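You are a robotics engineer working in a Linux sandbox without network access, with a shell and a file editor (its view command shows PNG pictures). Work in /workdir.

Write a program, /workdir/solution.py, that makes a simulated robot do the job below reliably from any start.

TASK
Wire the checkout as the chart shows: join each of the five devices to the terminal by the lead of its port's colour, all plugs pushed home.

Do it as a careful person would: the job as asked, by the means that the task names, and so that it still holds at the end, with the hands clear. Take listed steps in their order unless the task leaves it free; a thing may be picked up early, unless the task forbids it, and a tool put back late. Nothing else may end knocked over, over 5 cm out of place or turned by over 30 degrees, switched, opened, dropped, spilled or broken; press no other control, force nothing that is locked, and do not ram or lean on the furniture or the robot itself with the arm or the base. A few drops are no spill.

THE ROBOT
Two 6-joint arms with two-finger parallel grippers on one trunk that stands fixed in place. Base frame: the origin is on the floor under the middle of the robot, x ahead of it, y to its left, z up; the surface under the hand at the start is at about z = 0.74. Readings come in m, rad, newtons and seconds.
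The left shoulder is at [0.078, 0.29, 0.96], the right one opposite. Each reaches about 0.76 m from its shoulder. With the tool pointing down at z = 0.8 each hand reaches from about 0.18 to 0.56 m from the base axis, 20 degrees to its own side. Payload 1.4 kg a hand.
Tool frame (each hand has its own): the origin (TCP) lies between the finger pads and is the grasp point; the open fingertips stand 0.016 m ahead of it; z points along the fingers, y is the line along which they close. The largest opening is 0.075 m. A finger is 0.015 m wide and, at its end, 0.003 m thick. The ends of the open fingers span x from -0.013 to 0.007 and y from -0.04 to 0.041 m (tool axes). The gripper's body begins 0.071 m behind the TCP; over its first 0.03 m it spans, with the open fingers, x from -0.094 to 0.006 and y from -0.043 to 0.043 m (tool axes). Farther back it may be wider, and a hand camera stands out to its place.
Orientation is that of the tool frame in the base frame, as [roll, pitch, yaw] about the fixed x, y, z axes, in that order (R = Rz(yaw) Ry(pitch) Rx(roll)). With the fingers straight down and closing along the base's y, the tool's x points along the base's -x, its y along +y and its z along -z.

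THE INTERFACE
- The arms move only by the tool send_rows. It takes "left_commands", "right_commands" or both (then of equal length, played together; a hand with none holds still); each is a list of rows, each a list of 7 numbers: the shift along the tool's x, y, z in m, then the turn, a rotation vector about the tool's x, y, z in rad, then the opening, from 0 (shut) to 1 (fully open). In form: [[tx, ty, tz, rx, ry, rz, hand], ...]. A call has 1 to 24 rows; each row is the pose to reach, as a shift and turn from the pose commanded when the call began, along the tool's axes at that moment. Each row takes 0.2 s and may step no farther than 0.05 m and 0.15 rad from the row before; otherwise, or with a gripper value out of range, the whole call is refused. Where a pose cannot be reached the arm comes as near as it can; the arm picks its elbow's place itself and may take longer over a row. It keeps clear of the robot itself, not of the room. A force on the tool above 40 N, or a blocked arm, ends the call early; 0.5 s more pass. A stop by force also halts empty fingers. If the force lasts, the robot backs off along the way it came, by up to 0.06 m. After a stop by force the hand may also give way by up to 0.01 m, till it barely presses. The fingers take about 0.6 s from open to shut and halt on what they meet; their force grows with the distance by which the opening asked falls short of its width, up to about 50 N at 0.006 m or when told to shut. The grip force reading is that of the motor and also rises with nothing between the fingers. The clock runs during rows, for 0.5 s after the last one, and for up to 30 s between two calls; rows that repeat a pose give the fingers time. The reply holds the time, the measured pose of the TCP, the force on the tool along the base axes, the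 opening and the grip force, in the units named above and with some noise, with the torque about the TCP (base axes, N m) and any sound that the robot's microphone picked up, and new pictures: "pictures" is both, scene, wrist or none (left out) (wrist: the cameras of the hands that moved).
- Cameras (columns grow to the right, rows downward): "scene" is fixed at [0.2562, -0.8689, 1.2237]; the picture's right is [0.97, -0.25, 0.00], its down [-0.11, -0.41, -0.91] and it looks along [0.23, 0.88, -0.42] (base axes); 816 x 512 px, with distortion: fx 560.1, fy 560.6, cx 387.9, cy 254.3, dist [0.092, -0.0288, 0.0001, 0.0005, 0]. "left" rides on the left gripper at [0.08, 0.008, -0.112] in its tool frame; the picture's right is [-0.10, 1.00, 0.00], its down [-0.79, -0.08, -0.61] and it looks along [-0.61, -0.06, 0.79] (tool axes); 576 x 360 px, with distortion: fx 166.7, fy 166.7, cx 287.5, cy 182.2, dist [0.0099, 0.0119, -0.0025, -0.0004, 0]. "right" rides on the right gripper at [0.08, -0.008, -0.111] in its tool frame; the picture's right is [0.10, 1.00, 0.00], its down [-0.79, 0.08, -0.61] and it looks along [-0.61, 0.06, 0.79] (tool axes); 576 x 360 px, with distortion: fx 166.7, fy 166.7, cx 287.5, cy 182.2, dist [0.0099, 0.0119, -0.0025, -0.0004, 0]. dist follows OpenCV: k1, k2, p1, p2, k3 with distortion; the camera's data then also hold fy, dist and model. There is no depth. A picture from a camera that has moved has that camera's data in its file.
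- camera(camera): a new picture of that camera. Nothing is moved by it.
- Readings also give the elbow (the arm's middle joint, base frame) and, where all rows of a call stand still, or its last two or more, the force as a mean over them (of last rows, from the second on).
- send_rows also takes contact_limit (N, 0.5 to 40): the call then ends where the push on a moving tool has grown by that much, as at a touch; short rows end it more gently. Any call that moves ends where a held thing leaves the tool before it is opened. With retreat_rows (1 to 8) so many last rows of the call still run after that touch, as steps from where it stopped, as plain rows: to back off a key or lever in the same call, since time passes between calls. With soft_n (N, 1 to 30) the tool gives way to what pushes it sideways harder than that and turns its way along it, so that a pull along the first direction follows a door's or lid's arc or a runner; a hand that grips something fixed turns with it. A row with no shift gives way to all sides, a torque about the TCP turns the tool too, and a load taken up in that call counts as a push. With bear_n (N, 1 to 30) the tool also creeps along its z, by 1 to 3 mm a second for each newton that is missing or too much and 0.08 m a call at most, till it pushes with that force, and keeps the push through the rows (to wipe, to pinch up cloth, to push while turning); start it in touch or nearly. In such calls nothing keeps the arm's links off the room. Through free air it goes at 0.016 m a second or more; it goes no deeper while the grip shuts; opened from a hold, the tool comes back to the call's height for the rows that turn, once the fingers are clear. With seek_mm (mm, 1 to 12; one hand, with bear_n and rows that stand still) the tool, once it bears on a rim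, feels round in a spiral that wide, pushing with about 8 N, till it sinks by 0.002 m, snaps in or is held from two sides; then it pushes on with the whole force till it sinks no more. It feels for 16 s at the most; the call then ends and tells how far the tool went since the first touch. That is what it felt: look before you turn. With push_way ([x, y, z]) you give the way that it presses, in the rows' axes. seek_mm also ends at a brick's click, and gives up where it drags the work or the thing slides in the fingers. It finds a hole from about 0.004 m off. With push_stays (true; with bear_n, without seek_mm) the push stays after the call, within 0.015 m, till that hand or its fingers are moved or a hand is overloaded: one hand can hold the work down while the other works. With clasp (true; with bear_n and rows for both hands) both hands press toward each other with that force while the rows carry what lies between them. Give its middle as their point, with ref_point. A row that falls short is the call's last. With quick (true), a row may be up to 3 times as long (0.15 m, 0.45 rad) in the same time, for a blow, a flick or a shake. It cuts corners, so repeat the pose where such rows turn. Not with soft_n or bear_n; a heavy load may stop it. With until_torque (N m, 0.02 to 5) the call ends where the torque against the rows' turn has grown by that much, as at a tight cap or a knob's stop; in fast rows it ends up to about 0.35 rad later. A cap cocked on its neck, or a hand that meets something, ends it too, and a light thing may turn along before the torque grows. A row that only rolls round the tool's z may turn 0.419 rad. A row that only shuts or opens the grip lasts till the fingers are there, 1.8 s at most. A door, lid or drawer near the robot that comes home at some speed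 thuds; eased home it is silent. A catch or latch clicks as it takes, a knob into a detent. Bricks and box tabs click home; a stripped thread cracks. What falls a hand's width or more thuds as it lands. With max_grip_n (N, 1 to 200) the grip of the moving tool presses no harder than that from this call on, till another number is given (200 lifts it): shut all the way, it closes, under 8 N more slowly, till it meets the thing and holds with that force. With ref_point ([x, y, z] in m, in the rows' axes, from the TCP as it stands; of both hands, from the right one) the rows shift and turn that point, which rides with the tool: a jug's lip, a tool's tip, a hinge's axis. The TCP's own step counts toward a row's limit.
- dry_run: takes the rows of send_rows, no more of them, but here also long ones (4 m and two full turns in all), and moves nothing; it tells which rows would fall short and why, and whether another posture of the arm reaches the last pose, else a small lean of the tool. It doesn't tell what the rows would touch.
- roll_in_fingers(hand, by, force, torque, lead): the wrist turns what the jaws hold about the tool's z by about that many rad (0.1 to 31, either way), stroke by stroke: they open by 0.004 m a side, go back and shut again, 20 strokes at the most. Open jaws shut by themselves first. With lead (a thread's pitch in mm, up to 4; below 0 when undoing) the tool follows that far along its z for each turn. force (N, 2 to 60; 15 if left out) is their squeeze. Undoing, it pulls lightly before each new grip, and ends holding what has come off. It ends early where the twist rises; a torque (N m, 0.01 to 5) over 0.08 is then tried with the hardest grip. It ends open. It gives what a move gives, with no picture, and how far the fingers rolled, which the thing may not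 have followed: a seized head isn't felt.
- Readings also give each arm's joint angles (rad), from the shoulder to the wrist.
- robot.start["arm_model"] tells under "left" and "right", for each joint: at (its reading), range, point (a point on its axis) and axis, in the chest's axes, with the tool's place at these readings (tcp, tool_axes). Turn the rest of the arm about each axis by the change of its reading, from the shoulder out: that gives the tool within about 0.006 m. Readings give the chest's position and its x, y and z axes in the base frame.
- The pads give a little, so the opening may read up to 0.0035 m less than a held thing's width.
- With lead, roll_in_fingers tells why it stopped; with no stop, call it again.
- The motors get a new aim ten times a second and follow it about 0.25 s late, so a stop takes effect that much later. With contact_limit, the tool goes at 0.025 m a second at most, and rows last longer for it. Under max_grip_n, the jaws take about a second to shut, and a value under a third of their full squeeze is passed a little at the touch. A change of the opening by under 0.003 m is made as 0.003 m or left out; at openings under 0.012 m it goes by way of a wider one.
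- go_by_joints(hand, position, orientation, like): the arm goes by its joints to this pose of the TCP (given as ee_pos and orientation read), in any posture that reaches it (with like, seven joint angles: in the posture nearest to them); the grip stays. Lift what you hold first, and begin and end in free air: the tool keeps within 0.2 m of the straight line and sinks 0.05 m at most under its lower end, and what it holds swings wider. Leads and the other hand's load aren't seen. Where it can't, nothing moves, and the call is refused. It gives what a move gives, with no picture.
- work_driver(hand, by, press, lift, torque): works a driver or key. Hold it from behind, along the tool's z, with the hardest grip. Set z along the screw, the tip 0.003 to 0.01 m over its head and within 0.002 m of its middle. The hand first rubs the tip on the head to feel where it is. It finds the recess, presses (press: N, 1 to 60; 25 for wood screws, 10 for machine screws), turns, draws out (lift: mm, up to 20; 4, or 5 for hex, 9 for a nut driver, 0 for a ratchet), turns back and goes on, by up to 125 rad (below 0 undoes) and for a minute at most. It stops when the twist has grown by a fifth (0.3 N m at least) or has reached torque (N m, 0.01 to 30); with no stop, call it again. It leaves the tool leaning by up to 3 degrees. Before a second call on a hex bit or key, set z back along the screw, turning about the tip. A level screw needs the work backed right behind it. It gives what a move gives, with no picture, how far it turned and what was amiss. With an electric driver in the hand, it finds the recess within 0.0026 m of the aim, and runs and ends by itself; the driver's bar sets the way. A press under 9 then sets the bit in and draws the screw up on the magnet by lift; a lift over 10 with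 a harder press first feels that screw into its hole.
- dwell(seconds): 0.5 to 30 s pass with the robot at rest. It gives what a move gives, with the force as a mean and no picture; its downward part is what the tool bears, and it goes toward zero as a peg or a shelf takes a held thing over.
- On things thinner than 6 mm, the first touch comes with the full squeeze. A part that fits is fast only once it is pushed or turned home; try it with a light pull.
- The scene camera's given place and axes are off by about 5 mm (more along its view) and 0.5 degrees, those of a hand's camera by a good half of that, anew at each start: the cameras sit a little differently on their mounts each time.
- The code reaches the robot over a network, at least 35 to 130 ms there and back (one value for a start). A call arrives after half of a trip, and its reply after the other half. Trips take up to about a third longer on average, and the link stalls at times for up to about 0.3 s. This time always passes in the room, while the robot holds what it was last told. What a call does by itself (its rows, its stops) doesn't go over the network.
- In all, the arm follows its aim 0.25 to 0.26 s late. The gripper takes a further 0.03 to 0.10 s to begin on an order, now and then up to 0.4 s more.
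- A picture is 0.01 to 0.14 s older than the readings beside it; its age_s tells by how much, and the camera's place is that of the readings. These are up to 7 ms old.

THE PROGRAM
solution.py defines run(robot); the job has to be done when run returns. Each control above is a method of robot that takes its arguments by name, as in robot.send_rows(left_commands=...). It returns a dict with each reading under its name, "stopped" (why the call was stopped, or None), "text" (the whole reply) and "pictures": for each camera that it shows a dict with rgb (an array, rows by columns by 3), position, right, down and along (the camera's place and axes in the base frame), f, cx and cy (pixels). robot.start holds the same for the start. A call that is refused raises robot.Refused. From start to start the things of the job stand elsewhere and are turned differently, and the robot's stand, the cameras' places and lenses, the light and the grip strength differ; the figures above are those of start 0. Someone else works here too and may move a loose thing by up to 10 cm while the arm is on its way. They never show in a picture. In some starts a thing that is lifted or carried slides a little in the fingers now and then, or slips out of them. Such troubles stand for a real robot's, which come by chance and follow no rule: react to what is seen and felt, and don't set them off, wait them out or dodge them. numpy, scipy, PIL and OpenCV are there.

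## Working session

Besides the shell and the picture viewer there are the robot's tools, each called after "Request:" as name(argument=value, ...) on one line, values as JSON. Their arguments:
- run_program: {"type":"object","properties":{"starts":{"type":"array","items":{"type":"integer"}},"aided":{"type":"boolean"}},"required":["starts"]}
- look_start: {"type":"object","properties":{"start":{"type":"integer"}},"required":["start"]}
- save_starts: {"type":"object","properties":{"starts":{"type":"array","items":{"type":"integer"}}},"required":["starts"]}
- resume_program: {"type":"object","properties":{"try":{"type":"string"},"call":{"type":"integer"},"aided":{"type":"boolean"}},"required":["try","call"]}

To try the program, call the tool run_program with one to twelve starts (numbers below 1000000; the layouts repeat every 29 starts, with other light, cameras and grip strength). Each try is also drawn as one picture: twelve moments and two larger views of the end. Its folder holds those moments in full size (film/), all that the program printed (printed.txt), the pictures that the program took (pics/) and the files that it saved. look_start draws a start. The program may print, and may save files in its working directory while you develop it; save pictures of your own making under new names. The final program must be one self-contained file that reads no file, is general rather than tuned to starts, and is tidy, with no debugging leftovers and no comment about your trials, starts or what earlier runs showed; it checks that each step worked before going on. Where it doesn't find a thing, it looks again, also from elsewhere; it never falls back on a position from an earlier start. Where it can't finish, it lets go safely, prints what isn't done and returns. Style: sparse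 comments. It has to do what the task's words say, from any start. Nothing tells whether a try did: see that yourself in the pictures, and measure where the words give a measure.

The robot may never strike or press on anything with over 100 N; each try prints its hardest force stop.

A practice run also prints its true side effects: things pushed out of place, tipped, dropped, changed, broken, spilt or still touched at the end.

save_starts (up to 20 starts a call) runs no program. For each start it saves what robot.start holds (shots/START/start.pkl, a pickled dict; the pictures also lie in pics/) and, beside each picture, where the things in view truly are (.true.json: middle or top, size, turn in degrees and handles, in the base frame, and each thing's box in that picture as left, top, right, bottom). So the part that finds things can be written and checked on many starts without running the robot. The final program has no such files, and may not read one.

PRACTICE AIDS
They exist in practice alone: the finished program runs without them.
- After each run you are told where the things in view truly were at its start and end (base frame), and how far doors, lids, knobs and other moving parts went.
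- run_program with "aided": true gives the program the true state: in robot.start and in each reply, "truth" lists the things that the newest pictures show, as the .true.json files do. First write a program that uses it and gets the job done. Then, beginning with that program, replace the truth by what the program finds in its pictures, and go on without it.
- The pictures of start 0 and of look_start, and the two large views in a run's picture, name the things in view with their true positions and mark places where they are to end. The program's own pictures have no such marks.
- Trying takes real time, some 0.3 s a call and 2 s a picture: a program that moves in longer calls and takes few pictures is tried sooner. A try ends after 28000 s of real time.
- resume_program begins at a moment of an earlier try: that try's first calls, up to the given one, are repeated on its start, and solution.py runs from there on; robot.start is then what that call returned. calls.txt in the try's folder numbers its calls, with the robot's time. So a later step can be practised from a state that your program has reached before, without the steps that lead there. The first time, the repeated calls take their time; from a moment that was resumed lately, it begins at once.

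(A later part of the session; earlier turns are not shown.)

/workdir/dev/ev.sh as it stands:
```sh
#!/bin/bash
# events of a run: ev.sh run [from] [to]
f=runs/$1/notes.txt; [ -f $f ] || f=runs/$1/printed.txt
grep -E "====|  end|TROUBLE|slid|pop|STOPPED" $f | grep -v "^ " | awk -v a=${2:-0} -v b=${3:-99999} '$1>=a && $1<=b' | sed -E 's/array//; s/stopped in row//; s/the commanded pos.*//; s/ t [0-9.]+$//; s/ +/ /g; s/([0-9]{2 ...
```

Request:
run_program(starts=[53,36,111,65], aided=true)

```text
start 53: the program ran to its end; ended at 1442 s after 1053 calls; force stops 0; side effects: pos green lead b on the floor; picture: runs/043_start53/film.png
truly, at the start (base frame, m): blue lead middle [0.251, 0.365, 0.743]; blue plug middle [0.243, 0.429, 0.748], turned -49.0 degrees; blue plug middle [0.314, 0.348, 0.748], turned -49.0 degrees; red lead middle [0.331, 0.223, 0.743]; red plug middle [0.305, 0.283, 0.748], turned -34.0 degrees; red plug middle [0.395, 0.223, 0.748], turned -34.0 degrees; green lead middle [0.122, 0.524, 0.743]; green plug middle [0.102, 0.585, 0.748], turned -39.0 degrees; green plug middle [0.186, 0.517, 0.748], turned -39.0 degrees; yellow lead middle [0.481, -0.008, 0.743]; yellow plug middle [0.499, 0.053, 0.748], turned -74.0 degrees; yellow plug middle [0.528, -0.051, 0.748], turned -74.0 degrees; white lead middle [0.483, 0.141, 0.743]; white plug middle [0.454, 0.199, 0.748], turned -29.0 degrees; white plug middle [0.549, 0.147, 0.748], turned -29.0 degrees; orange t-shirt middle [0.756, -0.104, 0.766], its own corners (two of the hem, then the upper outer ends) [[0.749, -0.086, 0.741], [0.732, -0.151, 0.741], [0.721, -0.192, 0.745], [0.76, -0.005, 0.741]], the middle of its top edge [0.675, -0.185, 0.741], 24% lying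 open
truly, at the end (base frame, m): blue lead middle [0.24, 0.398, 0.765]; blue plug middle [0.371, 0.352, 0.774], turned -46.0 degrees; blue plug middle [0.223, 0.499, 0.774], turned -45.0 degrees; red lead middle [0.292, 0.373, 0.771]; red plug middle [0.344, 0.376, 0.773], turned -45.0 degrees; red plug middle [0.294, 0.426, 0.775], turned -45.0 degrees; yellow lead middle [0.441, 0.211, 0.765]; yellow plug middle [0.395, 0.325, 0.774], turned -45.0 degrees; yellow plug middle [0.554, 0.166, 0.774], turned -46.0 degrees; white lead middle [0.494, 0.157, 0.766]; white plug middle [0.448, 0.275, 0.774], turned -45.0 degrees; white plug middle [0.613, 0.111, 0.774], turned -45.0 degrees; wiring chart middle [0.584, 0.541, 0.873], turned -46.0 degrees
Not wired: the green lead.
cpu 209.623022357 FILLED 8 {'red': 0, 'blue': 0, 'green': 15, 'yellow': 0, 'white': 0}

start 36: the program ran to its end; ended at 1027 s after 781 calls; force stops 0; side effects: none; picture: runs/043_start36/film.png
truly, at the start (base frame, m): blue lead middle [0.284, 0.407, 0.743]; blue plug middle [0.28, 0.472, 0.748], turned -52.0 degrees; blue plug middle [0.346, 0.386, 0.748], turned -52.0 degrees; red lead middle [0.401, 0.29, 0.743]; red plug middle [0.386, 0.353, 0.748], turned -44.0 degrees; red plug middle [0.464, 0.279, 0.748], turned -43.0 degrees; green lead middle [0.147, 0.518, 0.743]; green plug middle [0.164, 0.58, 0.748], turned -72.0 degrees; green plug middle [0.197, 0.477, 0.748], turned -72.0 degrees; yellow lead middle [0.678, 0.075, 0.743]; yellow plug middle [0.632, 0.12, 0.748], turned -13.0 degrees; yellow plug middle [0.738, 0.1, 0.748], turned -9.0 degrees; white lead middle [0.53, 0.177, 0.743]; white plug middle [0.509, 0.238, 0.748], turned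 -37.0 degrees; white plug middle [0.596, 0.173, 0.748], turned -37.0 degrees
truly, at the end (base frame, m): blue lead middle [0.276, 0.437, 0.764]; blue plug middle [0.406, 0.387, 0.774], turned -46.0 degrees; blue plug middle [0.259, 0.534, 0.774], turned -43.0 degrees; red lead middle [0.328, 0.409, 0.77]; red plug middle [0.38, 0.411, 0.774], turned -45.0 degrees; green lead middle [0.467, 0.27, 0.761]; green plug middle [0.456, 0.334, 0.774], turned -44.0 degrees; green plug middle [0.533, 0.257, 0.774], turned -44.0 degrees; yellow lead middle [0.476, 0.246, 0.765]; yellow plug middle [0.431, 0.36, 0.774], turned -44.0 degrees; yellow plug middle [0.589, 0.201, 0.774], turned -46.0 degrees; white lead middle [0.53, 0.192, 0.766]; white plug middle [0.483, 0.311, 0.774], turned -45.0 degrees; white plug middle [0.648, 0.146, 0.774], turned -45.0 degrees; wiring chart middle [0.624, 0.553, 0.873], turned -48.0 degrees
All ten plugs are home.
cpu 62.178124832 FILLED 10 {'red': 1, 'blue': 0, 'green': 0, 'yellow': 0, 'white': 0}

start 111: the program ran to its end; ended at 1910 s after 1501 calls; force stops 1, the hardest at 54 N; side effects: none; picture: runs/043_start111/film.png
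truly, at the start (base frame, m): blue lead middle [0.251, 0.365, 0.743]; blue plug middle [0.243, 0.429, 0.748], turned -49.0 degrees; blue plug middle [0.314, 0.348, 0.748], turned -49.0 degrees; red lead middle [0.331, 0.223, 0.743]; red plug middle [0.305, 0.283, 0.748], turned -34.0 degrees; red plug middle [0.395, 0.223, 0.748], turned -34.0 degrees; green lead middle [0.122, 0.524, 0.743]; green plug middle [0.102, 0.585, 0.748], turned -39.0 degrees; green plug middle [0.186, 0.517, 0.748], turned -39.0 degrees; yellow lead middle [0.481, -0.008, 0.743]; yellow plug middle [0.499, 0.053, 0.748], turned -74.0 degrees; yellow plug middle [0.528, -0.051, 0.748], turned -74.0 degrees; white lead middle [0.483, 0.141, 0.743]; white plug middle [0.454, 0.199, 0.748], turned -29.0 degrees; white plug middle [0.549, 0.147, 0.748], turned -29.0 degrees; wiring chart middle [0.584, 0.542, 0.873], turned -46.0 degrees
truly, at the end (base frame, m): blue lead middle [0.241, 0.4, 0.763]; blue plug middle [0.371, 0.352, 0.774], turned -46.0 degrees; blue plug middle [0.223, 0.499, 0.774], turned -45.0 degrees; red lead middle [0.258, 0.359, 0.762]; red plug middle [0.344, 0.376, 0.774], turned -45.0 degrees; red plug middle [0.294, 0.425, 0.775], turned -43.0 degrees; green lead middle [0.428, 0.222, 0.777]; green plug middle [0.498, 0.222, 0.774], turned 135.0 degrees; green plug middle [0.42, 0.299, 0.774], turned 135.0 degrees; yellow lead middle [0.441, 0.211, 0.763]; yellow plug middle [0.395, 0.324, 0.774], turned -44.0 degrees; yellow plug middle [0.554, 0.166, 0.774], turned -46.0 degrees; white lead middle [0.495, 0.156, 0.766]; white plug middle [0.448, 0.275, 0.774], turned -44.0 degrees; white plug middle [0.613, 0.111, 0.774], turned -45.0 degrees; orange t-shirt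 middle [0.756, -0.104, 0.766], its own corners (two of the hem, then the upper outer ends) [[0.749, -0.086, 0.741], [0.732, -0.151, 0.741], [0.721, -0.192, 0.745], [0.76, -0.005, 0.741]], the middle of its top edge [0.675, -0.185, 0.741], 24% lying open
CRASH RuntimeError('cap')
cpu 167.224624672 FILLED 10 {'red': 0, 'blue': 2, 'green': 8, 'yellow': 0, 'white': 0}

start 65: the program ran to its end; ended at 976 s after 767 calls; force stops 0; side effects: none; picture: runs/043_start65/film.png
truly, at the start (base frame, m): blue lead middle [0.284, 0.407, 0.743]; blue plug middle [0.28, 0.472, 0.748], turned -52.0 degrees; blue plug middle [0.346, 0.386, 0.748], turned -52.0 degrees; red lead middle [0.401, 0.29, 0.743]; red plug middle [0.386, 0.353, 0.748], turned -44.0 degrees; red plug middle [0.464, 0.279, 0.748], turned -43.0 degrees; green lead middle [0.147, 0.518, 0.743]; green plug middle [0.164, 0.58, 0.748], turned -72.0 degrees; green plug middle [0.197, 0.477, 0.748], turned -72.0 degrees; yellow lead middle [0.678, 0.075, 0.743]; yellow plug middle [0.632, 0.12, 0.748], turned -13.0 degrees; yellow plug middle [0.738, 0.1, 0.748], turned -9.0 degrees; white lead middle [0.53, 0.177, 0.743]; white plug middle [0.509, 0.238, 0.748], turned -37.0 degrees; white plug middle [0.596, 0.173, 0.748], turned -37.0 degrees; wiring chart middle [0.624, 0.553, 0.873], turned -48.0 degrees
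truly, at the end (base frame, m): blue lead middle [0.276, 0.439, 0.765]; blue plug middle [0.406, 0.387, 0.774], turned -45.0 degrees; red lead middle [0.328, 0.409, 0.77]; red plug middle [0.38, 0.411, 0.774], turned -45.0 degrees; red plug middle [0.33, 0.461, 0.774], turned -45.0 degrees; green lead middle [0.467, 0.27, 0.761]; green plug middle [0.456, 0.334, 0.774], turned -45.0 degrees; green plug middle [0.533, 0.257, 0.775], turned -45.0 degrees; yellow lead middle [0.475, 0.247, 0.766]; yellow plug middle [0.431, 0.36, 0.774], turned -45.0 degrees; yellow plug middle [0.589, 0.201, 0.774], turned -47.0 degrees; white lead middle [0.53, 0.193, 0.767]; white plug middle [0.483, 0.311, 0.774], turned -44.0 degrees; white plug middle [0.648, 0.146, 0.774], turned -46.0 degrees; wiring chart middle [0.624, 0.553, 0.873], turned -48.0 degrees
All ten plugs are home.
cpu 52.427535635 FILLED 10 {'red': 0, 'blue': 0, 'green': 0, 'yellow': 0, 'white': 0}
```

```bash
cd /workdir; for r in 53 111; do echo == $r; dev/ev.sh 043_start$r 230 | grep -v "^[0-9]* \(end\|slid\|taken\)" | grep -v blocked | cut -c1-90 | head -$([ $r = 53 ] && echo 14 || echo 48); done; grep " plugs " runs/043_start53/notes.txt | awk '$1>290 && $1<440' | cut -c1-140 | head -14
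```

```text
== 53
238 shift red [-95 159] -10 right 0.6 -> (([-367, 176 ]), -29)
269 shift blue [13 60] -4 left 0.6 -> (([-223, 128 ]), 0)
295 shift green [333 36] 6 left 0.6 l -> (([-79, 112 ]), 0)
324 shift blue [-217 125] 20 right 0.6 -> (([-271, 112 ]), 0)
362 wire green [-81 117] 3 left 0.6 -> -205.0
379 TROUBLE the green plug was not gripped squarely
382 wire green [-83 117] -3 left 0.6 -> -205.0
397 TROUBLE the green plug was not gripped squarely
402 drag green left 0.1 [-0.0854 0.148 ] -2.22 [-0.0354 0.0717]
420 wire green [-118 182] -13 left 0.6 -> -205.1
436 TROUBLE the green plug was not gripped squarely
439 wire green [-120 182] -10 left 0.6 -> -205.1
455 TROUBLE the green plug was not gripped squarely
460 drag green left 0.0 [-0.0203 0.2144] 4.17 [-0.0715 0.036 ]
== 111
242 shift blue [16 59] -2 left 0.6 -> (([-196, 176 ]), 0)
270 shift green [336 36] 6 left 0.6 l -> (([-84, 112 ]), 0)
301 wire green [-85 123] 10 left 0.6 -> -202.0
317 TROUBLE the green plug was not gripped squarely
322 wire green [-89 120] 16 left 0.6 -> -201.9
337 TROUBLE the green plug was not gripped squarely
344 drag green left 0.0 [-0.0416 0.2117] 3.75 [-0.0672 0.0434]
359 wire green [-112 127] 50 left 0.23 -> -202.0
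367 TROUBLE the left arm cannot reach that far
369 shift green [-110 125] 53 left 0.1 -> (([-116, 128 ]), 0)
384 TROUBLE the green plug was not gripped squarely
387 wire green [-111 128 ] 49 left 0.23 -> -201.9
395 TROUBLE the left arm cannot reach that far
397 wire green [-111 127] 50 left 0.23 -> -201.9
405 TROUBLE the left arm cannot reach that far
405 shift blue [-134 234] 22 right 0.6 -> (([-132, 160 ]), 0)
435 wire blue [-130 163 ] 0 left 0.6 -> -21.6
457 TROUBLE the blue plug sits badly in the fingers
459 wire blue [-31 176] 29 left 0.6 -> -21.7
462 wire blue [-25 158] 24 left 0.6 -> -21.7
558 TROUBLE the blue plug did not go in
561 shift green [-13 135] 54 left 0.3 -> (([-68, 96 ]), 0)
584 wire blue [-116 128] -1 left 0.6 -> -21.8
621 wire blue [-155 126] -45 left 0.23 -> 187.4
666 wire red [-236 146] 18 left 0.6 -> 14.2
706 wire red [-106 150] -56 left 0.23 -> 85.2
744 shift green [-45 66] 108 left 0.6 f -> (([-292, 192 ]), 0)
747 wire green [-39 70] -17 left 0.6 -> -94.2
792 wire green [-94 14] 0 left 0.6 -> -94.2
804 ['heard: pop']
819 wire green [-118 175] -9 left 0.6 -> -94.2
859 wire green [-186 55] -46 left 0.6 -> -203.4
870 STOPPED 2 (left hand): the force on the tool passed its limit a
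873 TROUBLE the left arm was stopped: 2 (left hand): the force on the tool passed its limi
883 TROUBLE no green plug was found
900 drag green left 0.6 [-0.151 0.1075] -0.06 [0.0009 0.08 ]
918 shift green [-202 148] -122 left 0.6 -> (([-196, 144 ]), -29)
958 shift green [-192 145] -125 left 0.6 -> (([-164, 144 ]), -29)
994 shift green [-128 181] -150 left 0.6 -> (([-132, 160 ]), -57)
1030 shift green [-116 181] -156 left 0.6 -> (([-164, 176 ]), -57)
1068 wire green [-167 177] -110 left 0.6 -> -203.4
1114 TROUBLE a port is out of sight
1124 TROUBLE a port is out of sight
1134 TROUBLE a port is out of sight
1144 TROUBLE a port is out of sight
1156 TROUBLE a port is out of sight
1166 TROUBLE a port is out of sight
1176 TROUBLE a port is out of sight
295 plugs r:(-367 175 -22),(-214 185 23) b:(-217 125 12),(-97 197 43) g:(225 26 -173),(334 37 6) y: w:
322 plugs r:(-214 186 24),(-366 175 -22) b:(-217 125 17),(-97 197 43) g:(-80 117 0) y: w:
324 plugs r:(-213 186 25),(-366 175 -22) b:(-217 125 20),(-96 197 43) g:(-80 118 1),(-15 179 -18) y: w:
362 plugs r:(-216 185 23),(-368 174 -22) b:(-273 112 0),(-132 181 44) g:(-81 118 3),(-17 181 -19) y: w:
382 plugs r:(-216 185 23),(-368 175 -22) b:(-272 112 1),(-133 182 45) g:(-84 118 -3),(-14 179 -20) y: w:
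400 plugs r:(-216 185 22),(-367 175 -22) b:(-272 112 1),(-133 181 45) g:(-85 118 -5),(-14 179 -24) y: w:
402 plugs r:(-216 185 23),(-368 175 -22) b:(-132 181 44),(-272 112 1) g:(-85 117 -4) y: w:
420 plugs r:(-216 185 24),(-368 175 -23) b:(-272 112 1),(-144 176 38) g:(-30 185 -18),(-118 183 -13) y: w:
439 plugs r:(-216 185 24),(-368 175 -23) b:(-273 112 1),(-145 173 35) g:(-30 185 -18),(-120 183 -10) y: w:
```

```bash
cd /workdir && ls && wc -l src/*.py && cp -r src src_043 && ls dev runs | head -150
```

```text
__pycache__
dev
pics
runs
shots
solution.py
src
src_022
src_024
src_026
src_030
src_033
src_035
src_old
start0
tmp
  352 src/a_arm.py
  358 src/b_view.py
  202 src/c_plug.py
  451 src/d_job.py
  371 src/e_plan.py
   61 src/z_dev.py
 1795 total
dev:
ba0.py
ba1.py
base.py
c1.py
c2.py
c3.py
c4.py
c5.py
e1.py
e2.py
ed.py
ev.sh
f1.py
f2.py
f3.py
fin.sh
g0.py
g1.py
g2.py
g3.py
g4.py
g5.py
g6.py
g7.py
g8.py
h1.py
h2.py
i1.py
i2.py
i3.py
i4.py
i5.py
i6.py
j1.py
k1.py
l1.py
l2.py
l3.py
lay.py
m.py
mk.sh
off.py
p1.py
plot.py
r1.py
reach.py
s1.py
s2.py
s3.py
sh.py
sheet.py
t1.py
t2.py
t3.py
t4.py
t5.py
t6.py
u1.py
u10.py
u11.py
u12.py
u13.py
u14.py
u15.py
u2.py
u3.py
u4.py
u5.py
u6.py
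u7.py
u8.py
u9.py
v1.py
v2.py
vis0.py
w1.py
w2.py
w3.py
w4.py
x1.py
x10.py
x11.py
x2.py
x3.py
x4.py
x5.py
x6.py
x7.py
x8.py
x9.py

runs:
020_start0
020_start4
021_start0
021_start1
021_start4
022_start1
022_start10
022_start2
022_start3
022_start5
022_start6
022_start8
022_start9
023_start0
024_start10
024_start11
024_start12
024_start13
024_start14
024_start24
024_start6
024_start7
024_start8
024_start9
025_start7
026_start15
026_start16
026_start17
030_start11
030_start13
030_start18
030_start19
030_start20
030_start21
030_start22
030_start23
030_start8
030_start9
031_start10
031_start12
031_start14
031_start21
031_start23
031_start3
032_start0
032_start1
032_start10
032_start12
032_start14
032_start2
032_start22
032_start25
032_start3
032_start4
032_start5
032_start6
033_start2
```

```bash
cd /workdir && cat src/a_arm.py src/b_view.py
```

```text
"""Wire the checkout: plug each lead into the two ports of its colour.

The port plates serve as landmarks. Every wrist picture refines the place of the
row of ports and the errors of the arms, so that plug and port are measured in one frame.
"""
import cv2
import numpy as np
from scipy import ndimage, special
from scipy.spatial.transform import Rotation

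UP = np.array([0.0, 0.0, 1.0])
TABLE = 0.74
PORT_Z = TABLE + 0.034
COLOURS = ("red", "blue", "green", "yellow", "white")
PLATE = (0.014, 0.012)
HOLE = {"red": (0.003, 0.003), "blue": (0.0062, 0.0046), "green": (0.0065, 0.0027),
        "yellow": (0.0065, 0.0027), "white": (0.0021, 0.0021)}
LABEL = 0.018
# The room between the last port on the left and the wall.
WALL = 0.198
COUNTER_RGB = np.array([107.0, 130.0, 120.0])
GOOD_PLATE = (0.84, 0.68)

ROUND_PINS = ("red", "white")
# Half sizes of a plug's body, and the length of the metal in front of it.
BODY = np.array([0.0148, 0.0088, 0.0078])
ROUNDING = 0.002
# The height at which a lying plug's middle shows; its shaded underside does not.
LEVEL = TABLE + BODY[2] + 0.0013
PIN = {"red": 0.010, "blue": 0.014, "green": 0.010, "yellow": 0.010, "white": 0.015}
FULL_TINT = {"red": 0.5, "blue": 0.25, "green": 0.16, "yellow": 0.35, "white": 0.2}
# How far a plug may differ from where it is expected: shifts and turns in its own axes.
LYING = np.array([0.01, 0.01, 1e-5, 1e-3, 1e-3, 0.2])
GRIPPED = np.array([0.002, 0.004, 1e-5, 1e-3, 1e-3, 0.01])
CARRIED = np.array([0.0003, 0.0003, 0.0003, 1e-3, 1e-3, 1e-3])
SLID = np.array([0.003, 0.002, 0.002, 1e-3, 1e-3, 1e-3])
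ASKEW = np.array([0.004, 0.003, 0.003, 0.02, 0.2, 0.02])
SEATED = np.array([0.004, 0.001, 0.0005, 0.01, 0.01, 0.02])
SLIDES = [(x, 0, z) for x in (-0.005, 0, 0.005) for z in (-0.003, 0, 0.003)]
CELL = 0.004

# The fingers' tilt, and how far behind a plug's middle they hold it to keep clear of the device.
PLUGGING = (((0.6, 0.0), (0.72, 0.0)), ((0.45, 0.006),), ((0.23, 0.018),))
LEANING = ((0.6, 0.0), (0.3, 0.0), (0.1, 0.008), (0.0, 0.0))
TAKING = ((0.6, 0.0), (0.72, 0.0), (0.3, 0.0), (0.22, 0.012), (0.1, 0.008), (0.0, 0.0))
OPEN = 0.032
HAND = np.array([(x, y * side, z) for side in (-1, 1) for x, y, z in (
    (-0.011, 0.019, 0.016), (0.005, 0.019, 0.016), (-0.027, 0.022, -0.01), (-0.047, 0.025, -0.032),
    (-0.094, 0.043, -0.06))])
# The balls (middle, radius) with which the robot keeps a hand clear of its trunk.
BALLS = np.array([(0.088, 0.0, -0.119, 0.032)] + [(x, y * side, z, radius) for side in (-1, 1) for x, y, z, radius in (
    (0.004, 0.041, 0.02, 0.018), (-0.099, 0.06, -0.045, 0.013), (-0.014, 0.026, -0.028, 0.05))])
DEVICE_TOP = TABLE + 0.085
CARRY_Z = PORT_Z + 0.026
# Ways for a carried plug to get round the trunk, nearer to the row or higher, the slightest first.
DODGES = sorted(((0.02 * i, 0.025 * j) for i in range(9) for j in range(4)), key=lambda way: way[0] + 3.1 * way[1])

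JOINTS = [0, 1, 3, 4, 5, 6]
TRUNK = np.array([0.161, 0.433, 0.86])
TRUNK_CORE = TRUNK - [0.01, 0.011, 0.02]
ARM_FOOT = np.array([0.06, 0.36, 0.85])
STIFFNESS = np.array([80.0, 80.0, 80.0, 10.0, 10.0, 10.0])
DRAG = np.array([0.004, 0.013, 0.009, 0.008, 0.005, 0.005])
# Expected errors of an arm: joint offsets, sag, play, and the camera's turn and shift on its mount.
ARM_MEAN = np.r_[np.zeros(7), 0.001, np.zeros(16)]
ARM_SPREAD = np.r_[[0.02] * 3, [0.05] * 3, 1e-4, 0.0005, 0.0005, 0.004, 0.01, 0.01,
                   [0.003] * 6, [0.004] * 3, [0.003] * 3]
SLACK = np.array([0.001, 0.001, 0.0015, 0.002, 0.003, 0.003])


class Trouble(Exception):
    """A step did not work."""


class Unreachable(Trouble):
    """An arm cannot take a pose."""


class Missed(Trouble):
    """A plug was not got hold of."""


class Stuck(Missed):
    """A plug cannot be got at where it lies."""


FAULTS = (Trouble, ValueError, IndexError, cv2.error)


def turn(vector):
    return cv2.Rodrigues(np.asarray(vector, float))[0]


def turn_between(start, end):
    return Rotation.from_matrix(end @ start.T).as_rotvec()


def heading(yaw):
    return np.array([np.cos(yaw), np.sin(yaw), 0.0])


def wrap(angle):
    return (angle + np.pi) % (2 * np.pi) - np.pi


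def hand_axes(yaw, tilt):
    """Fingers down, leaning forward by tilt, with the camera behind them."""
    return turn(yaw * UP) @ turn([0, -tilt, 0]) @ np.diag([-1.0, 1.0, -1.0])


class Arm:
    def __init__(self, robot, name):
        self.robot, self.name = robot, name
        start = robot.start
        model = start["arm_model"][name]
        self.side = 1 if name == "left" else -1
        self.chest = np.array(start["chest position"])
        self.rest, self.limits, self.axes, self.pivots = (
            np.array(model[key], float)[JOINTS] for key in ("at", "range", "axis", "point"))
        self.axes /= np.linalg.norm(self.axes, axis=1, keepdims=True)
        self.tcp = np.array(model["tcp"])
        self.tool = Rotation.from_matrix(np.array(model["tool_axes"]).T).as_matrix()
        self.shoulder = self.chest + self.pivots[0]
        self.errors = ARM_MEAN.copy()
        self.slack, self.heard, self.cast = np.zeros(6), set(), COUNTER_RGB
        self.wall, self.stop, self.adrift, self.astray = None, None, 0, np.zeros(3)
        self.q, self.play = self.rest.copy(), np.zeros(6)
        self.read(start)
        self.command = self.q.copy()
        self.grip = min(1.0, self.opening / 0.075)
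        p, R = self.chain(self.q)[:2]
        picture = start["pictures"][name]
        axes = np.array([picture[key] for key in ("right", "down", "along")]).T
        self.mount = R.T @ (picture["position"] - p), Rotation.from_matrix(R.T @ axes).as_matrix()

    def chain(self, q):
        """The tool's place and axes, and the joints' axes and pivots."""
        R, t = np.eye(3), self.chest
        axes, pivots = np.empty((6, 3)), np.empty((6, 3))
        for j in range(6):
            axes[j], pivots[j] = R @ self.axes[j], R @ self.pivots[j] + t
            R = R @ turn(self.axes[j] * (q[j] - self.rest[j]))
            t = pivots[j] - R @ self.pivots[j]
        return R @ self.tcp + t, R @ self.tool, axes, pivots

    def jacobian(self, q, point):
        axes, pivots = self.chain(q)[2:]
        return np.vstack([np.cross(axes, point - pivots).T, axes.T])

    def solve(self, p, R, seed=None):
        """Joint angles for a pose, and by how much they miss it."""
        if seed is None:
            swing = -np.arctan2(*(p - 0.2 * R[:, 2] - self.shoulder)[1::-1])
            seed = [swing, 0.6, 1.8, 0.2, 1.57, wrap(swing + np.arctan2(-R[0, 1], R[1, 1]))]
        q = np.array(seed, float)
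        for _ in range(40):
            at, now, axes, pivots = self.chain(q)
            miss = np.r_[p - at, turn_between(now, R)]
            if np.abs(miss).max() < 1e-6:
                break
            J = np.vstack([np.cross(axes, at - pivots).T, axes.T])
            step = np.linalg.solve(J.T @ J + 1e-5 * np.eye(6), J.T @ miss)
            q = np.clip(q + step / max(1.0, np.abs(step).max() / 0.3), *self.limits.T)
        return q, np.linalg.norm(miss)

    def nearby(self, p, R, seed):
        """Joint angles for a pose, close to the given ones."""
        q, miss = self.solve(p, R, seed)
        if miss > 0.01 or q[2] < min(0.4, seed[2]) or np.abs(q - seed).max() > 0.9:
            raise Unreachable(f"the {self.name} arm cannot reach that far")
        return q

    def clearance(self, p, R):
        """How far the hand is from the trunk, the shoulder and the arm's foot."""
        balls = p + (BALLS[:, :3] + [0, self.mount[0][1], 0] * (BALLS[:, 1:2] == 0)) @ R.T
        trunk = np.linalg.norm(np.maximum(np.abs(balls) - TRUNK_CORE, 0), axis=1)
        shoulder = np.linalg.norm((balls - self.shoulder)[:, :2], axis=1) - 0.042
        foot = np.linalg.norm(np.abs(balls) - ARM_FOOT, axis=1) - 0.027
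        return (np.min([trunk, shoulder, foot], 0) - BALLS[:, 3]).min()

    def ease(self, p, R):
        """How far a pose is from the joints' limits, full stretch, the trunk and the wall; below 0 if out of reach."""
        if np.linalg.norm(p - 0.2 * R[:, 2] - self.shoulder) > 0.6:
            return -1.0
        q, miss = self.solve(p, R)
        reading = q - self.errors[:6]
        gaps = [self.clearance(p, R) - 0.003, self.clearance(*self.chain(reading)[:2]) - 0.002]
        if self.wall is not None:
            normal, place = self.wall
            hand = p + np.vstack([HAND, self.mount[0]]) @ R.T
            gaps += [place - (self.chain(q)[3][2:] @ normal).max() - 0.055, place - (hand @ normal).max() - 0.015]
        return min((reading - self.limits[:, 0]).min() - 0.06, (self.limits[:, 1] - reading).min() - 0.06,
                   (reading[2] - 0.6) / 2, 20 * min(gaps)) - 10 * miss

    def read(self, reply):
        name = self.name
        R = Rotation.from_euler("xyz", reply[name + "_orientation"]).as_matrix()
        q = self.solve(np.array(reply[name + "_ee_pos"]), R, np.array(reply[name + "_joint angles"])[JOINTS])[0]
        self.play = np.clip(self.play - (q - self.q) / 0.003, -1, 1)
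        self.q = q
        self.opening = reply[name + "_opening"]
        self.force = np.array(reply[name + "_force"])
        p, R, axes, pivots = self.chain(q)
        links = [(pivots[1] + pivots[2]) / 2, (pivots[2] + pivots[3]) / 2, pivots[4], p - 0.11 * R[:, 2]]
        weight = sum(np.sum(np.cross(centre - pivots, -load * UP) * axes, 1) * (np.arange(6) <= last)
                     for centre, load, last in zip(links, (14, 10, 8, 9), (1, 2, 3, 5)))
        self.terms = np.hstack([np.eye(6), np.diag(weight), np.diag(self.play)])

    def angles(self):
        return self.q + self.terms @ self.errors[:18] + self.slack

    def pose(self):
        return self.chain(self.angles())[:2]

    def camera(self, angles):
        p, R = self.chain(angles)[:2]
        axes = R @ self.mount[1] @ turn(self.errors[18:21])
        return p + R @ self.mount[0] + axes @ self.errors[21:], axes

    def send(self, commands, **options):
        """Play joint commands as rows."""
        p, R = self.chain(self.command)[:2]
        rows = []
        for q in commands:
            to, axes = self.chain(q)[:2]
            rows.append([float(x) for x in (*R.T @ (to - p), *R.T @ turn_between(R, axes), self.grip)])
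        try:
            reply = self.robot.send_rows(**{self.name + "_commands": rows}, **options)
        except self.robot.Refused as refusal:
            raise Trouble(f"a move was refused: {refusal}")
        self.read(reply)
        self.command = np.array(commands[-1])
        self.stop = reply["stopped"] or "out of reach" in reply["text"] and "a pose was out of reach"
        if self.stop:
            self.command, self.adrift = self.q.copy(), 2
        self.heard |= {sound for sound in ("snap", "pop") if sound in reply["text"].partition("heard")[2]}
        return reply

    def move(self, p, R, step=0.035, by=()):
        """Go along straight lines to a pose, by way of others."""
        q = self.angles()
        lag = np.clip(self.command - self.q, -0.03, 0.03) + self.q - q
        poses, commands = [self.pose(), *by, (p, R)], []
        for (start, axes), (end, turned) in zip(poses, poses[1:]):
            swing = turn_between(axes, turned)
            count = int(max(np.linalg.norm(end - start) / step, np.linalg.norm(swing) / (3 * step))) + 1
            for share in np.arange(1, count + 1) / count:
                q = self.nearby(start + share * (end - start), turn(share * swing) @ axes, q)
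                commands.append(q + lag)
        self.play_out(commands)
        # After a stop the commanded pose is known only roughly.
        if self.adrift and len(commands) > 1 and np.linalg.norm(self.pose()[0] - p) < 0.012:
            self.command, self.adrift = self.ahead(), self.adrift - 1

    def rise(self, height, step=0.035, aside=0.0):
        """Lift the hand, nearer to the shoulder if the arm would come to full stretch."""
        p, R = self.pose()
        for share in np.arange(0, 0.15, 0.01):
            to = np.r_[(p + aside + share * (self.shoulder - p))[:2], height]
            q, miss = self.solve(to, R, self.angles())
            if q[2] > min(0.6, self.q[2]) and miss < 0.001:
                break
        self.move(to, R, step)

    def glide(self, p, R):
        """A move in free air: along a straight line that bends round the trunk, or else by the joints."""
        start, axes = self.pose()
        shares = np.linspace(0, 1, 2 + int(np.linalg.norm(p - start) / 0.034))[1:-1]
        way = [(start + share * (p - start), turn(share * turn_between(axes, R)) @ axes) for share in shares]
        try:
            self.move(p, R, by=[self.dodge(*pose) for pose in way] * any(self.clearance(*pose) < 0.022 for pose in way))
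        except Unreachable:
            q, miss = self.solve(p, R)
            heights = [self.chain(between)[0][2] for between in np.linspace(self.angles(), q, 9)]
            if miss > 0.01 or min(heights) < min(heights[0], p[2]) - 0.015:
                raise
            self.play_out([q + self.q - self.angles()])
        self.astray += 0.3 * (self.chain(self.ahead())[0] - self.chain(self.command)[0] - self.astray)
        if np.linalg.norm(self.astray) > 0.0065:
            self.adrift, self.astray = 2, np.zeros(3)

    def dodge(self, p, R):
        """The pose, shifted outward and up as far as is needed to pass the trunk."""
        away = heading(np.arctan2(*(p - self.shoulder)[1::-1])) + 0.6 * UP
        for distance in np.arange(0, 0.1, 0.005):
            if self.clearance(p + distance * away, R) > 0.022:
                break
        return p + distance * away, R

    def ahead(self):
        """Where the command must be if the arm is in free air: just ahead of it, by the joints' friction."""
        return self.q - self.play * DRAG

    def spaced(self, commands):
        """Commands with as many more between them as the rows' limits ask for."""
        rows, last = [], self.command
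        for q in commands:
            (a, A), (b, B) = self.chain(last)[:2], self.chain(q)[:2]
            parts = 1 + int(max(np.linalg.norm(b - a) / 0.042, np.linalg.norm(turn_between(A, B)) / 0.125,
                                np.abs(q - last).max() / 0.25))
            rows += [last + (q - last) * (i + 1) / parts for i in range(parts)]
            last = q
        return rows

    def play_out(self, commands, **options):
        rows = self.spaced(commands)
        for i in range(0, len(rows), 24):
            self.send(rows[i:i + 24], **options)
            if self.stop:
                raise Trouble(f"the {self.name} arm was stopped: {self.stop}")
        if not self.adrift and self.strain() > 0.035:
            self.relax()
            raise Trouble(f"the {self.name} arm fell short")

    def strain(self):
        return np.linalg.norm(self.chain(self.command)[0] - self.chain(self.q)[0])

    def relax(self):
        self.send(self.spaced([self.q])[:24])
        if self.strain() > 0.015:
            self.command, self.adrift = self.q.copy(), 2

    def shift(self, p, R, gain=0.85):
< truncated lines 324-436 >
... seen at these points, its usual colour, also where it is burnt out."""
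        colours = self.sample(counter)[self.sees(counter)]
        colours = colours[colours.max(1) < 248]
        if len(colours) > 60:
            hues = colours / (colours.sum(1, keepdims=True) + 1)
            likeness = (np.abs(hues[:, None] - hues[::5]).max(2) < 0.012) & (hues[::5, 1] > hues[::5, 0])
            colours = colours[likeness[:, likeness.sum(0).argmax()]]
        if len(colours) > 60:
            self.arm.cast = np.median(colours, 0)
        self.rgb[ndimage.grey_opening(self.rgb[..., 1], 41) > 248] = self.arm.cast
        self.rgb *= (COUNTER_RGB / self.arm.cast).astype(np.float32)

    def upright(self, middle, along, width, height, cell=0.0005):
        """Points of an upright patch, given its half sizes."""
        y, z = (np.arange(-round(half / cell), round(half / cell) + 1) * cell for half in (width, height))
        return middle + y[None, :, None] * along + z[:, None, None] * UP

    def grain(self, point, along):
        """The size of a pixel on an upright face at a point, sideways and upward."""
        here, *others = self.project(point + 0.001 * np.array([0 * UP, along, UP]))
        return 0.001 * np.linalg.norm(np.linalg.pinv((others - here).T), axis=1)

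    def patches(self):
        """Coloured patches of a plate's size with a dull middle, as (colour, pixel, point at the ports' height)."""
        found = []
        for colour in COLOURS[:4]:
            strength = tint(self.rgb, colour)
            mask = ndimage.gaussian_filter(strength / (self.rgb.max(2) + 15), 0.7) > 0.11
            for outline in cv2.findContours(mask.astype(np.uint8), cv2.RETR_EXTERNAL, cv2.CHAIN_APPROX_NONE)[0]:
                m = cv2.moments(outline)
                if m["m00"] < 20 or m["m00"] < 0.82 * cv2.contourArea(cv2.convexHull(outline)):
                    continue
                pixel = np.array([m["m10"], m["m01"]]) / m["m00"]
                point = self.on_level(pixel, PORT_Z)[0]
                area = 4 * np.prod(PLATE / self.grain(point, self.tool[:, 1]))
                x, y, w, h = cv2.boundingRect(outline)
                middle = cv2.getRectSubPix(strength, (1, 1), tuple(pixel))[0, 0]
                dull = middle < 0.8 * np.percentile(strength[y:y + h, x:x + w], 90)
                if dull and 0.25 < m["m00"] / area < 1.8 and np.linalg.norm(point - self.eye) < 0.7:
                    found.append((colour, pixel, point))
        return found

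    def plate(self, middle, along, colour, reach):
        """Fit a blurred plate with its hole near a point. Gives its middle and the share of the patch explained."""
        points = self.upright(middle, along, 0.017 + reach, 0.014 + reach)
        patch = self.sample(points)
        if colour != "white":
            patch = patch - 0.8 * patch.mean(2, keepdims=True)
        y, z = np.meshgrid(np.arange(-34, 35) * 0.0005, np.arange(-28, 29) * 0.0005)
        blur = 1.27 * self.grain(middle, along)

        def box(half):
            return np.prod([special.erf((x + h) / s) - special.erf((x - h) / s)
                            for x, h, s in zip((y, z), half, blur)], 0) / 4

        basis, mix = np.linalg.qr(np.stack([np.ones_like(y), box(PLATE), box(HOLE[colour])], -1).reshape(-1, 3))
        basis = basis.T.reshape(3, *y.shape).astype(np.float32)
        parts = np.array([[cv2.matchTemplate(channel, shape, cv2.TM_CCORR) for channel in cv2.split(patch)]
                          for shape in basis])
        total = cv2.matchTemplate((patch ** 2).sum(2), np.ones(y.shape, np.float32), cv2.TM_CCORR)
        i, j, score = peak((parts[1:] ** 2).sum((0, 1)) / (total - (parts[0] ** 2).sum(0) + 1e4))
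        _, plate, hole = np.linalg.solve(mix, parts[:, :, int(i + 0.5), int(j + 0.5)])
        if plate @ hole > 0 or colour == "white" and plate.sum() < 0:
            score = 0
        return middle + (j * 0.0005 - reach) * along + (i * 0.0005 - reach) * UP, score

    def label(self, middle, along, reach=0.0):
        return self.sample(self.upright(middle, along, 0.016 + reach, 0.008 + reach)).mean(2)


class Port:
    def __init__(self, colour):
        self.colour = colour
        self.label, self.label_grain = None, np.inf
        self.seen, self.pushes, self.filled = 0, 0, False


class Row:
    """The ports. Their line and places are fitted together with the errors of both arms."""

    def __init__(self, arms):
        self.arms, self.ports, self.views = arms, [], []
        self.yaw, self.distance, self.places = 0.0, 0.5, np.zeros(0)
        self.complete = False

    @property
    def inward(self):
        return heading(self.yaw)

    @property
    def along(self):
        return heading(self.yaw + np.pi / 2)

    def point(self, place, depth, z):
        return place * self.along + (self.distance - depth) * self.inward + z * UP

    def spot(self, point):
        """A point's place along the row and its depth in front of the ports."""
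        return np.stack([point @ self.along, self.distance - point @ self.inward], -1)

    def covers(self, points):
        """Whether points lie behind the line of the ports, where the devices stand."""
        place, depth = np.moveaxis(self.spot(points), -1, 0)
        return (depth < 0.001) & (place > self.places.min() - 0.07) & (place < self.places.max() + 0.08)

    def cornered(self, place):
        """Whether a place lies where the trunk comes close to the row, or beyond."""
        corner, gap = self.spot(TRUNK)
        return (gap < 0.22) & (place > corner - 0.15)

    def place(self, port):
        return self.places[self.ports.index(port)]

    def middle(self, port):
        return self.point(self.place(port), 0, PORT_Z)

    def of_colour(self, colour):
        return sorted((port for port in self.ports if port.colour == colour), key=self.place)

    def free(self, colour):
        return [port for port in self.of_colour(colour) if not port.filled]

    def seat(self, port):
        """The plug as it sits in a port when it is home."""
        return Plug(port.colour, self.middle(port) - BODY[0] * self.inward, turn(self.yaw * UP))

    def on_plate(self, view, pixels, colour):
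        """Whether pixels look at a plate of that colour, or nearly."""
        rays = view.rays(pixels)
        hits = view.eye + rays * self.spot(view.eye)[1] / np.maximum(rays @ self.inward, 1e-3)[:, None]
        aside = np.min([np.abs(hits @ self.along - self.place(port)) for port in self.of_colour(colour)], 0)
        return (aside < PLATE[0] + 0.002) & (np.abs(hits[:, 2] - PORT_Z) < PLATE[1] + 0.003)

    def begin(self, view):
        """Start the row from the longest line of coloured patches in a view."""
        patches = view.patches()
        points = np.array([patch[2] for patch in patches])
        lines = [np.abs((points - a) @ np.cross(b - a, UP)) < 0.005 * np.linalg.norm(b - a)
                 for a in points for b in points if np.linalg.norm(b - a) > 0.06]
        best = np.flatnonzero(max(lines, key=np.sum, default=[]))
        if len(best) < 4:
            return False
        normal = np.linalg.svd(points[best, :2] - points[best, :2].mean(0))[2][1]
        self.yaw = np.arctan2(*(normal * np.sign(normal @ (points[best[0]] - view.eye)[:2]))[::-1])
        self.distance = np.mean(points[best] @ self.inward)
        self.ports, self.places = [Port(patches[i][0]) for i in best], points[best] @ self.along
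        self.views, view.marks = [view], [(port, 0.0, patches[i][1], 1.0) for port, i in zip(self.ports, best)]
        return True

    def discover(self, view):
        """Add the plates on the row's line that are not known yet."""
        for place in view.eye @ self.along + np.arange(-0.3, 0.3, 0.01):
            point = self.point(place, 0, PORT_Z)
            patch = view.upright(0 * UP, self.along, 0.008, 0.008, 0.004)
            if (np.any(np.abs(self.places - place) < 0.026) or not view.sees(point + 1.8 * patch).all()
                    or view.grain(point, self.along).max() > 0.0028):
                continue
            colour = colour_of(view.sample(point + patch))
            middle, score = view.plate(point, self.along, colour, 0.007)
            if (score > GOOD_PLATE[colour == "white"] and abs(middle[2] - PORT_Z) < 0.004
                    and colour == colour_of(view.sample(middle + patch))):
                self.ports.append(Port(colour))
                self.places = np.r_[self.places, middle @ self.along]
                view.marks.append((self.ports[-1], 0.0, view.project(middle), 0.5))

    def prune(self):
        """Keep the two best attested ports of each colour."""
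        keep = [port for colour in COLOURS for port in sorted(self.of_colour(colour), key=lambda p: -p.seen)[:2]
                if port.seen > 1]
        self.places, self.ports = np.array([self.place(port) for port in keep]), keep
        for view in self.views:
            view.marks = [mark for mark in view.marks if mark[0] in keep and mark[3] < 1]
        self.complete = len(keep) == 2 * len(COLOURS)

    def match_roughly(self, view):
        """Pair patches with ports by the shift in the picture on which most of them agree."""
        pairs = [(port, pixel, pixel - view.project(self.middle(port)))
                 for colour, pixel, _ in view.patches() for port in self.of_colour(colour)]
        pairs = [pair for pair in pairs if np.linalg.norm(pair[2]) < 50]
        groups = [[other for other in pairs if np.linalg.norm(other[2] - pair[2])
                   < 3 + 0.2 * np.linalg.norm(other[1] - pair[1])] for pair in pairs]
        best = max(groups, key=lambda g: len({p[0] for p in g}) - 0.02 * np.linalg.norm(g[0][2]), default=[])
        view.marks = [(port, 0.0, pixel, 1.0) for port, pixel, _ in best] if len(best) >= 3 else []

    def measure(self, view, reach):
        """Measure the free plates and the labels above all plates."""
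        marks = []
        corners = np.array([y * self.along + z * UP for y in (-0.016, 0.016) for z in (-0.009, 0.009)])
        for port in self.ports:
            middle = self.middle(port)
            grain = view.grain(middle, self.along).max()
            if grain > 0.0036:
                continue
            above, clear = middle + LABEL * UP, view.sees(middle + LABEL * UP + corners).all()
            if port.label is not None and clear and grain < 0.0028:
                z, y, score = peak(cv2.matchTemplate(view.label(above, self.along, reach), port.label,
                                                     cv2.TM_CCOEFF_NORMED))
                if score > 0.72:
                    found = above + (y * 0.0005 - reach) * self.along + (z * 0.0005 - reach) * UP
                    marks.append((port, LABEL, view.project(found), 0.3))
            if not port.filled and view.sees(middle + corners).all():
                found, score = view.plate(middle, self.along, port.colour, reach)
                if score > GOOD_PLATE[port.colour == "white"]:
                    port.seen += 1
                    marks.append((port, 0.0, view.project(found), 0.25 if score > 0.9 else 0.4))
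                    if clear and grain < 0.9 * port.label_grain and np.linalg.norm(found - middle) < 0.001:
                        port.label, port.label_grain = view.label(found + LABEL * UP, self.along), grain
        view.marks = marks + [old for old in view.marks if old[3] >= 1 and all(old[0] is not new[0] for new in marks)]

    def register(self, view, rough=False):
        """Take a view into the fit. Tells whether it showed enough landmarks."""
        for old in self.views if self.complete else ():
            old.rgb = None
        self.views.append(view)
        if rough:
            self.match_roughly(view)
            self.adjust(8)
        for reach in (0.007, 0.003):
            self.measure(view, reach)
            if len(view.marks) < 3 and reach > 0.005:
                self.measure(view, 2 * reach)
            self.adjust(3 if rough else 1)
        view.arm.slack = view.slack
        view.balance(self.point(view.eye @ self.along + np.linspace(-0.25, 0.25, 40)[:, None, None],
                                np.linspace(0.01, 0.2, 20)[:, None], TABLE))
        return len({mark[0] for mark in view.marks}) >= 3

    def adjust(self, rounds=2):
        """Robust Gauss-Newton steps; each view has some slack of its own in the joints."""
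        for _ in range(rounds):
            values = np.r_[self.arms[0].errors, self.arms[1].errors, self.yaw, self.distance, self.places]
            prior = np.r_[ARM_SPREAD, ARM_SPREAD, np.ones(len(values) - 48)] ** -2
            H = np.diag(prior)
            g = prior * np.r_[np.tile(ARM_MEAN, 2) - values[:48], np.zeros(len(values) - 48)]
            slacks = []
            for view in self.views:
                if not view.marks:
                    continue
                J, S, miss = self.linearise(view, len(values))
                own = SLACK ** -2
                inverse = np.linalg.inv(S.T @ S + np.diag(own))
                free, coupled = inverse @ (S.T @ miss - own * view.slack), inverse @ S.T @ J
                H += J.T @ (J - S @ coupled)
                g += J.T @ (miss - S @ free)
                slacks.append((view, free, coupled))
            step = np.linalg.solve(H, g)
            values += step
            self.arms[0].errors, self.arms[1].errors = values[:24], values[24:48]
            self.yaw, self.distance, self.places = values[48], values[49], values[50:]
            for view, free, coupled in slacks:
                view.slack = view.slack + free - coupled @ step
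            for view in self.views:
                view.place()

    def linearise(self, view, size):
        """A view's weighted misses and their slopes by the shared values and by its slack."""
        ports, height, pixels, spread = map(np.array, zip(*view.marks))
        index = np.array([self.ports.index(port) for port in ports])
        points = self.point(self.places[index, None], 0, PORT_Z + height[:, None])
        at = view.project(points)
        slope = (view.project(points[:, None] + 1e-5 * np.eye(3)) - at[:, None]).transpose(0, 2, 1) / 1e-5
        weight = 1 / np.hypot(spread, 0.4 * np.linalg.norm(pixels - at, axis=1))
        moves = np.zeros((len(index), size, 3))
        joints = -np.cross(view.axes, points[:, None] - view.pivots)
        first = 24 * self.arms.index(view.arm)
        moves[:, first:first + 18] = view.terms.T @ joints
        moves[:, first + 18:first + 21] = -np.cross(view.R.T, (points - view.eye)[:, None])
        moves[:, first + 21:first + 24] = -view.R.T
        moves[:, 48], moves[:, 49] = np.cross(UP, points), self.inward
        moves[np.arange(len(index)), 50 + index] = self.along
        slope = slope * weight[:, None, None]
        return ((slope @ moves.transpose(0, 2, 1)).reshape(-1, size),
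                (slope @ joints.transpose(0, 2, 1)).reshape(-1, 6), ((pixels - at) * weight[:, None]).ravel())
```

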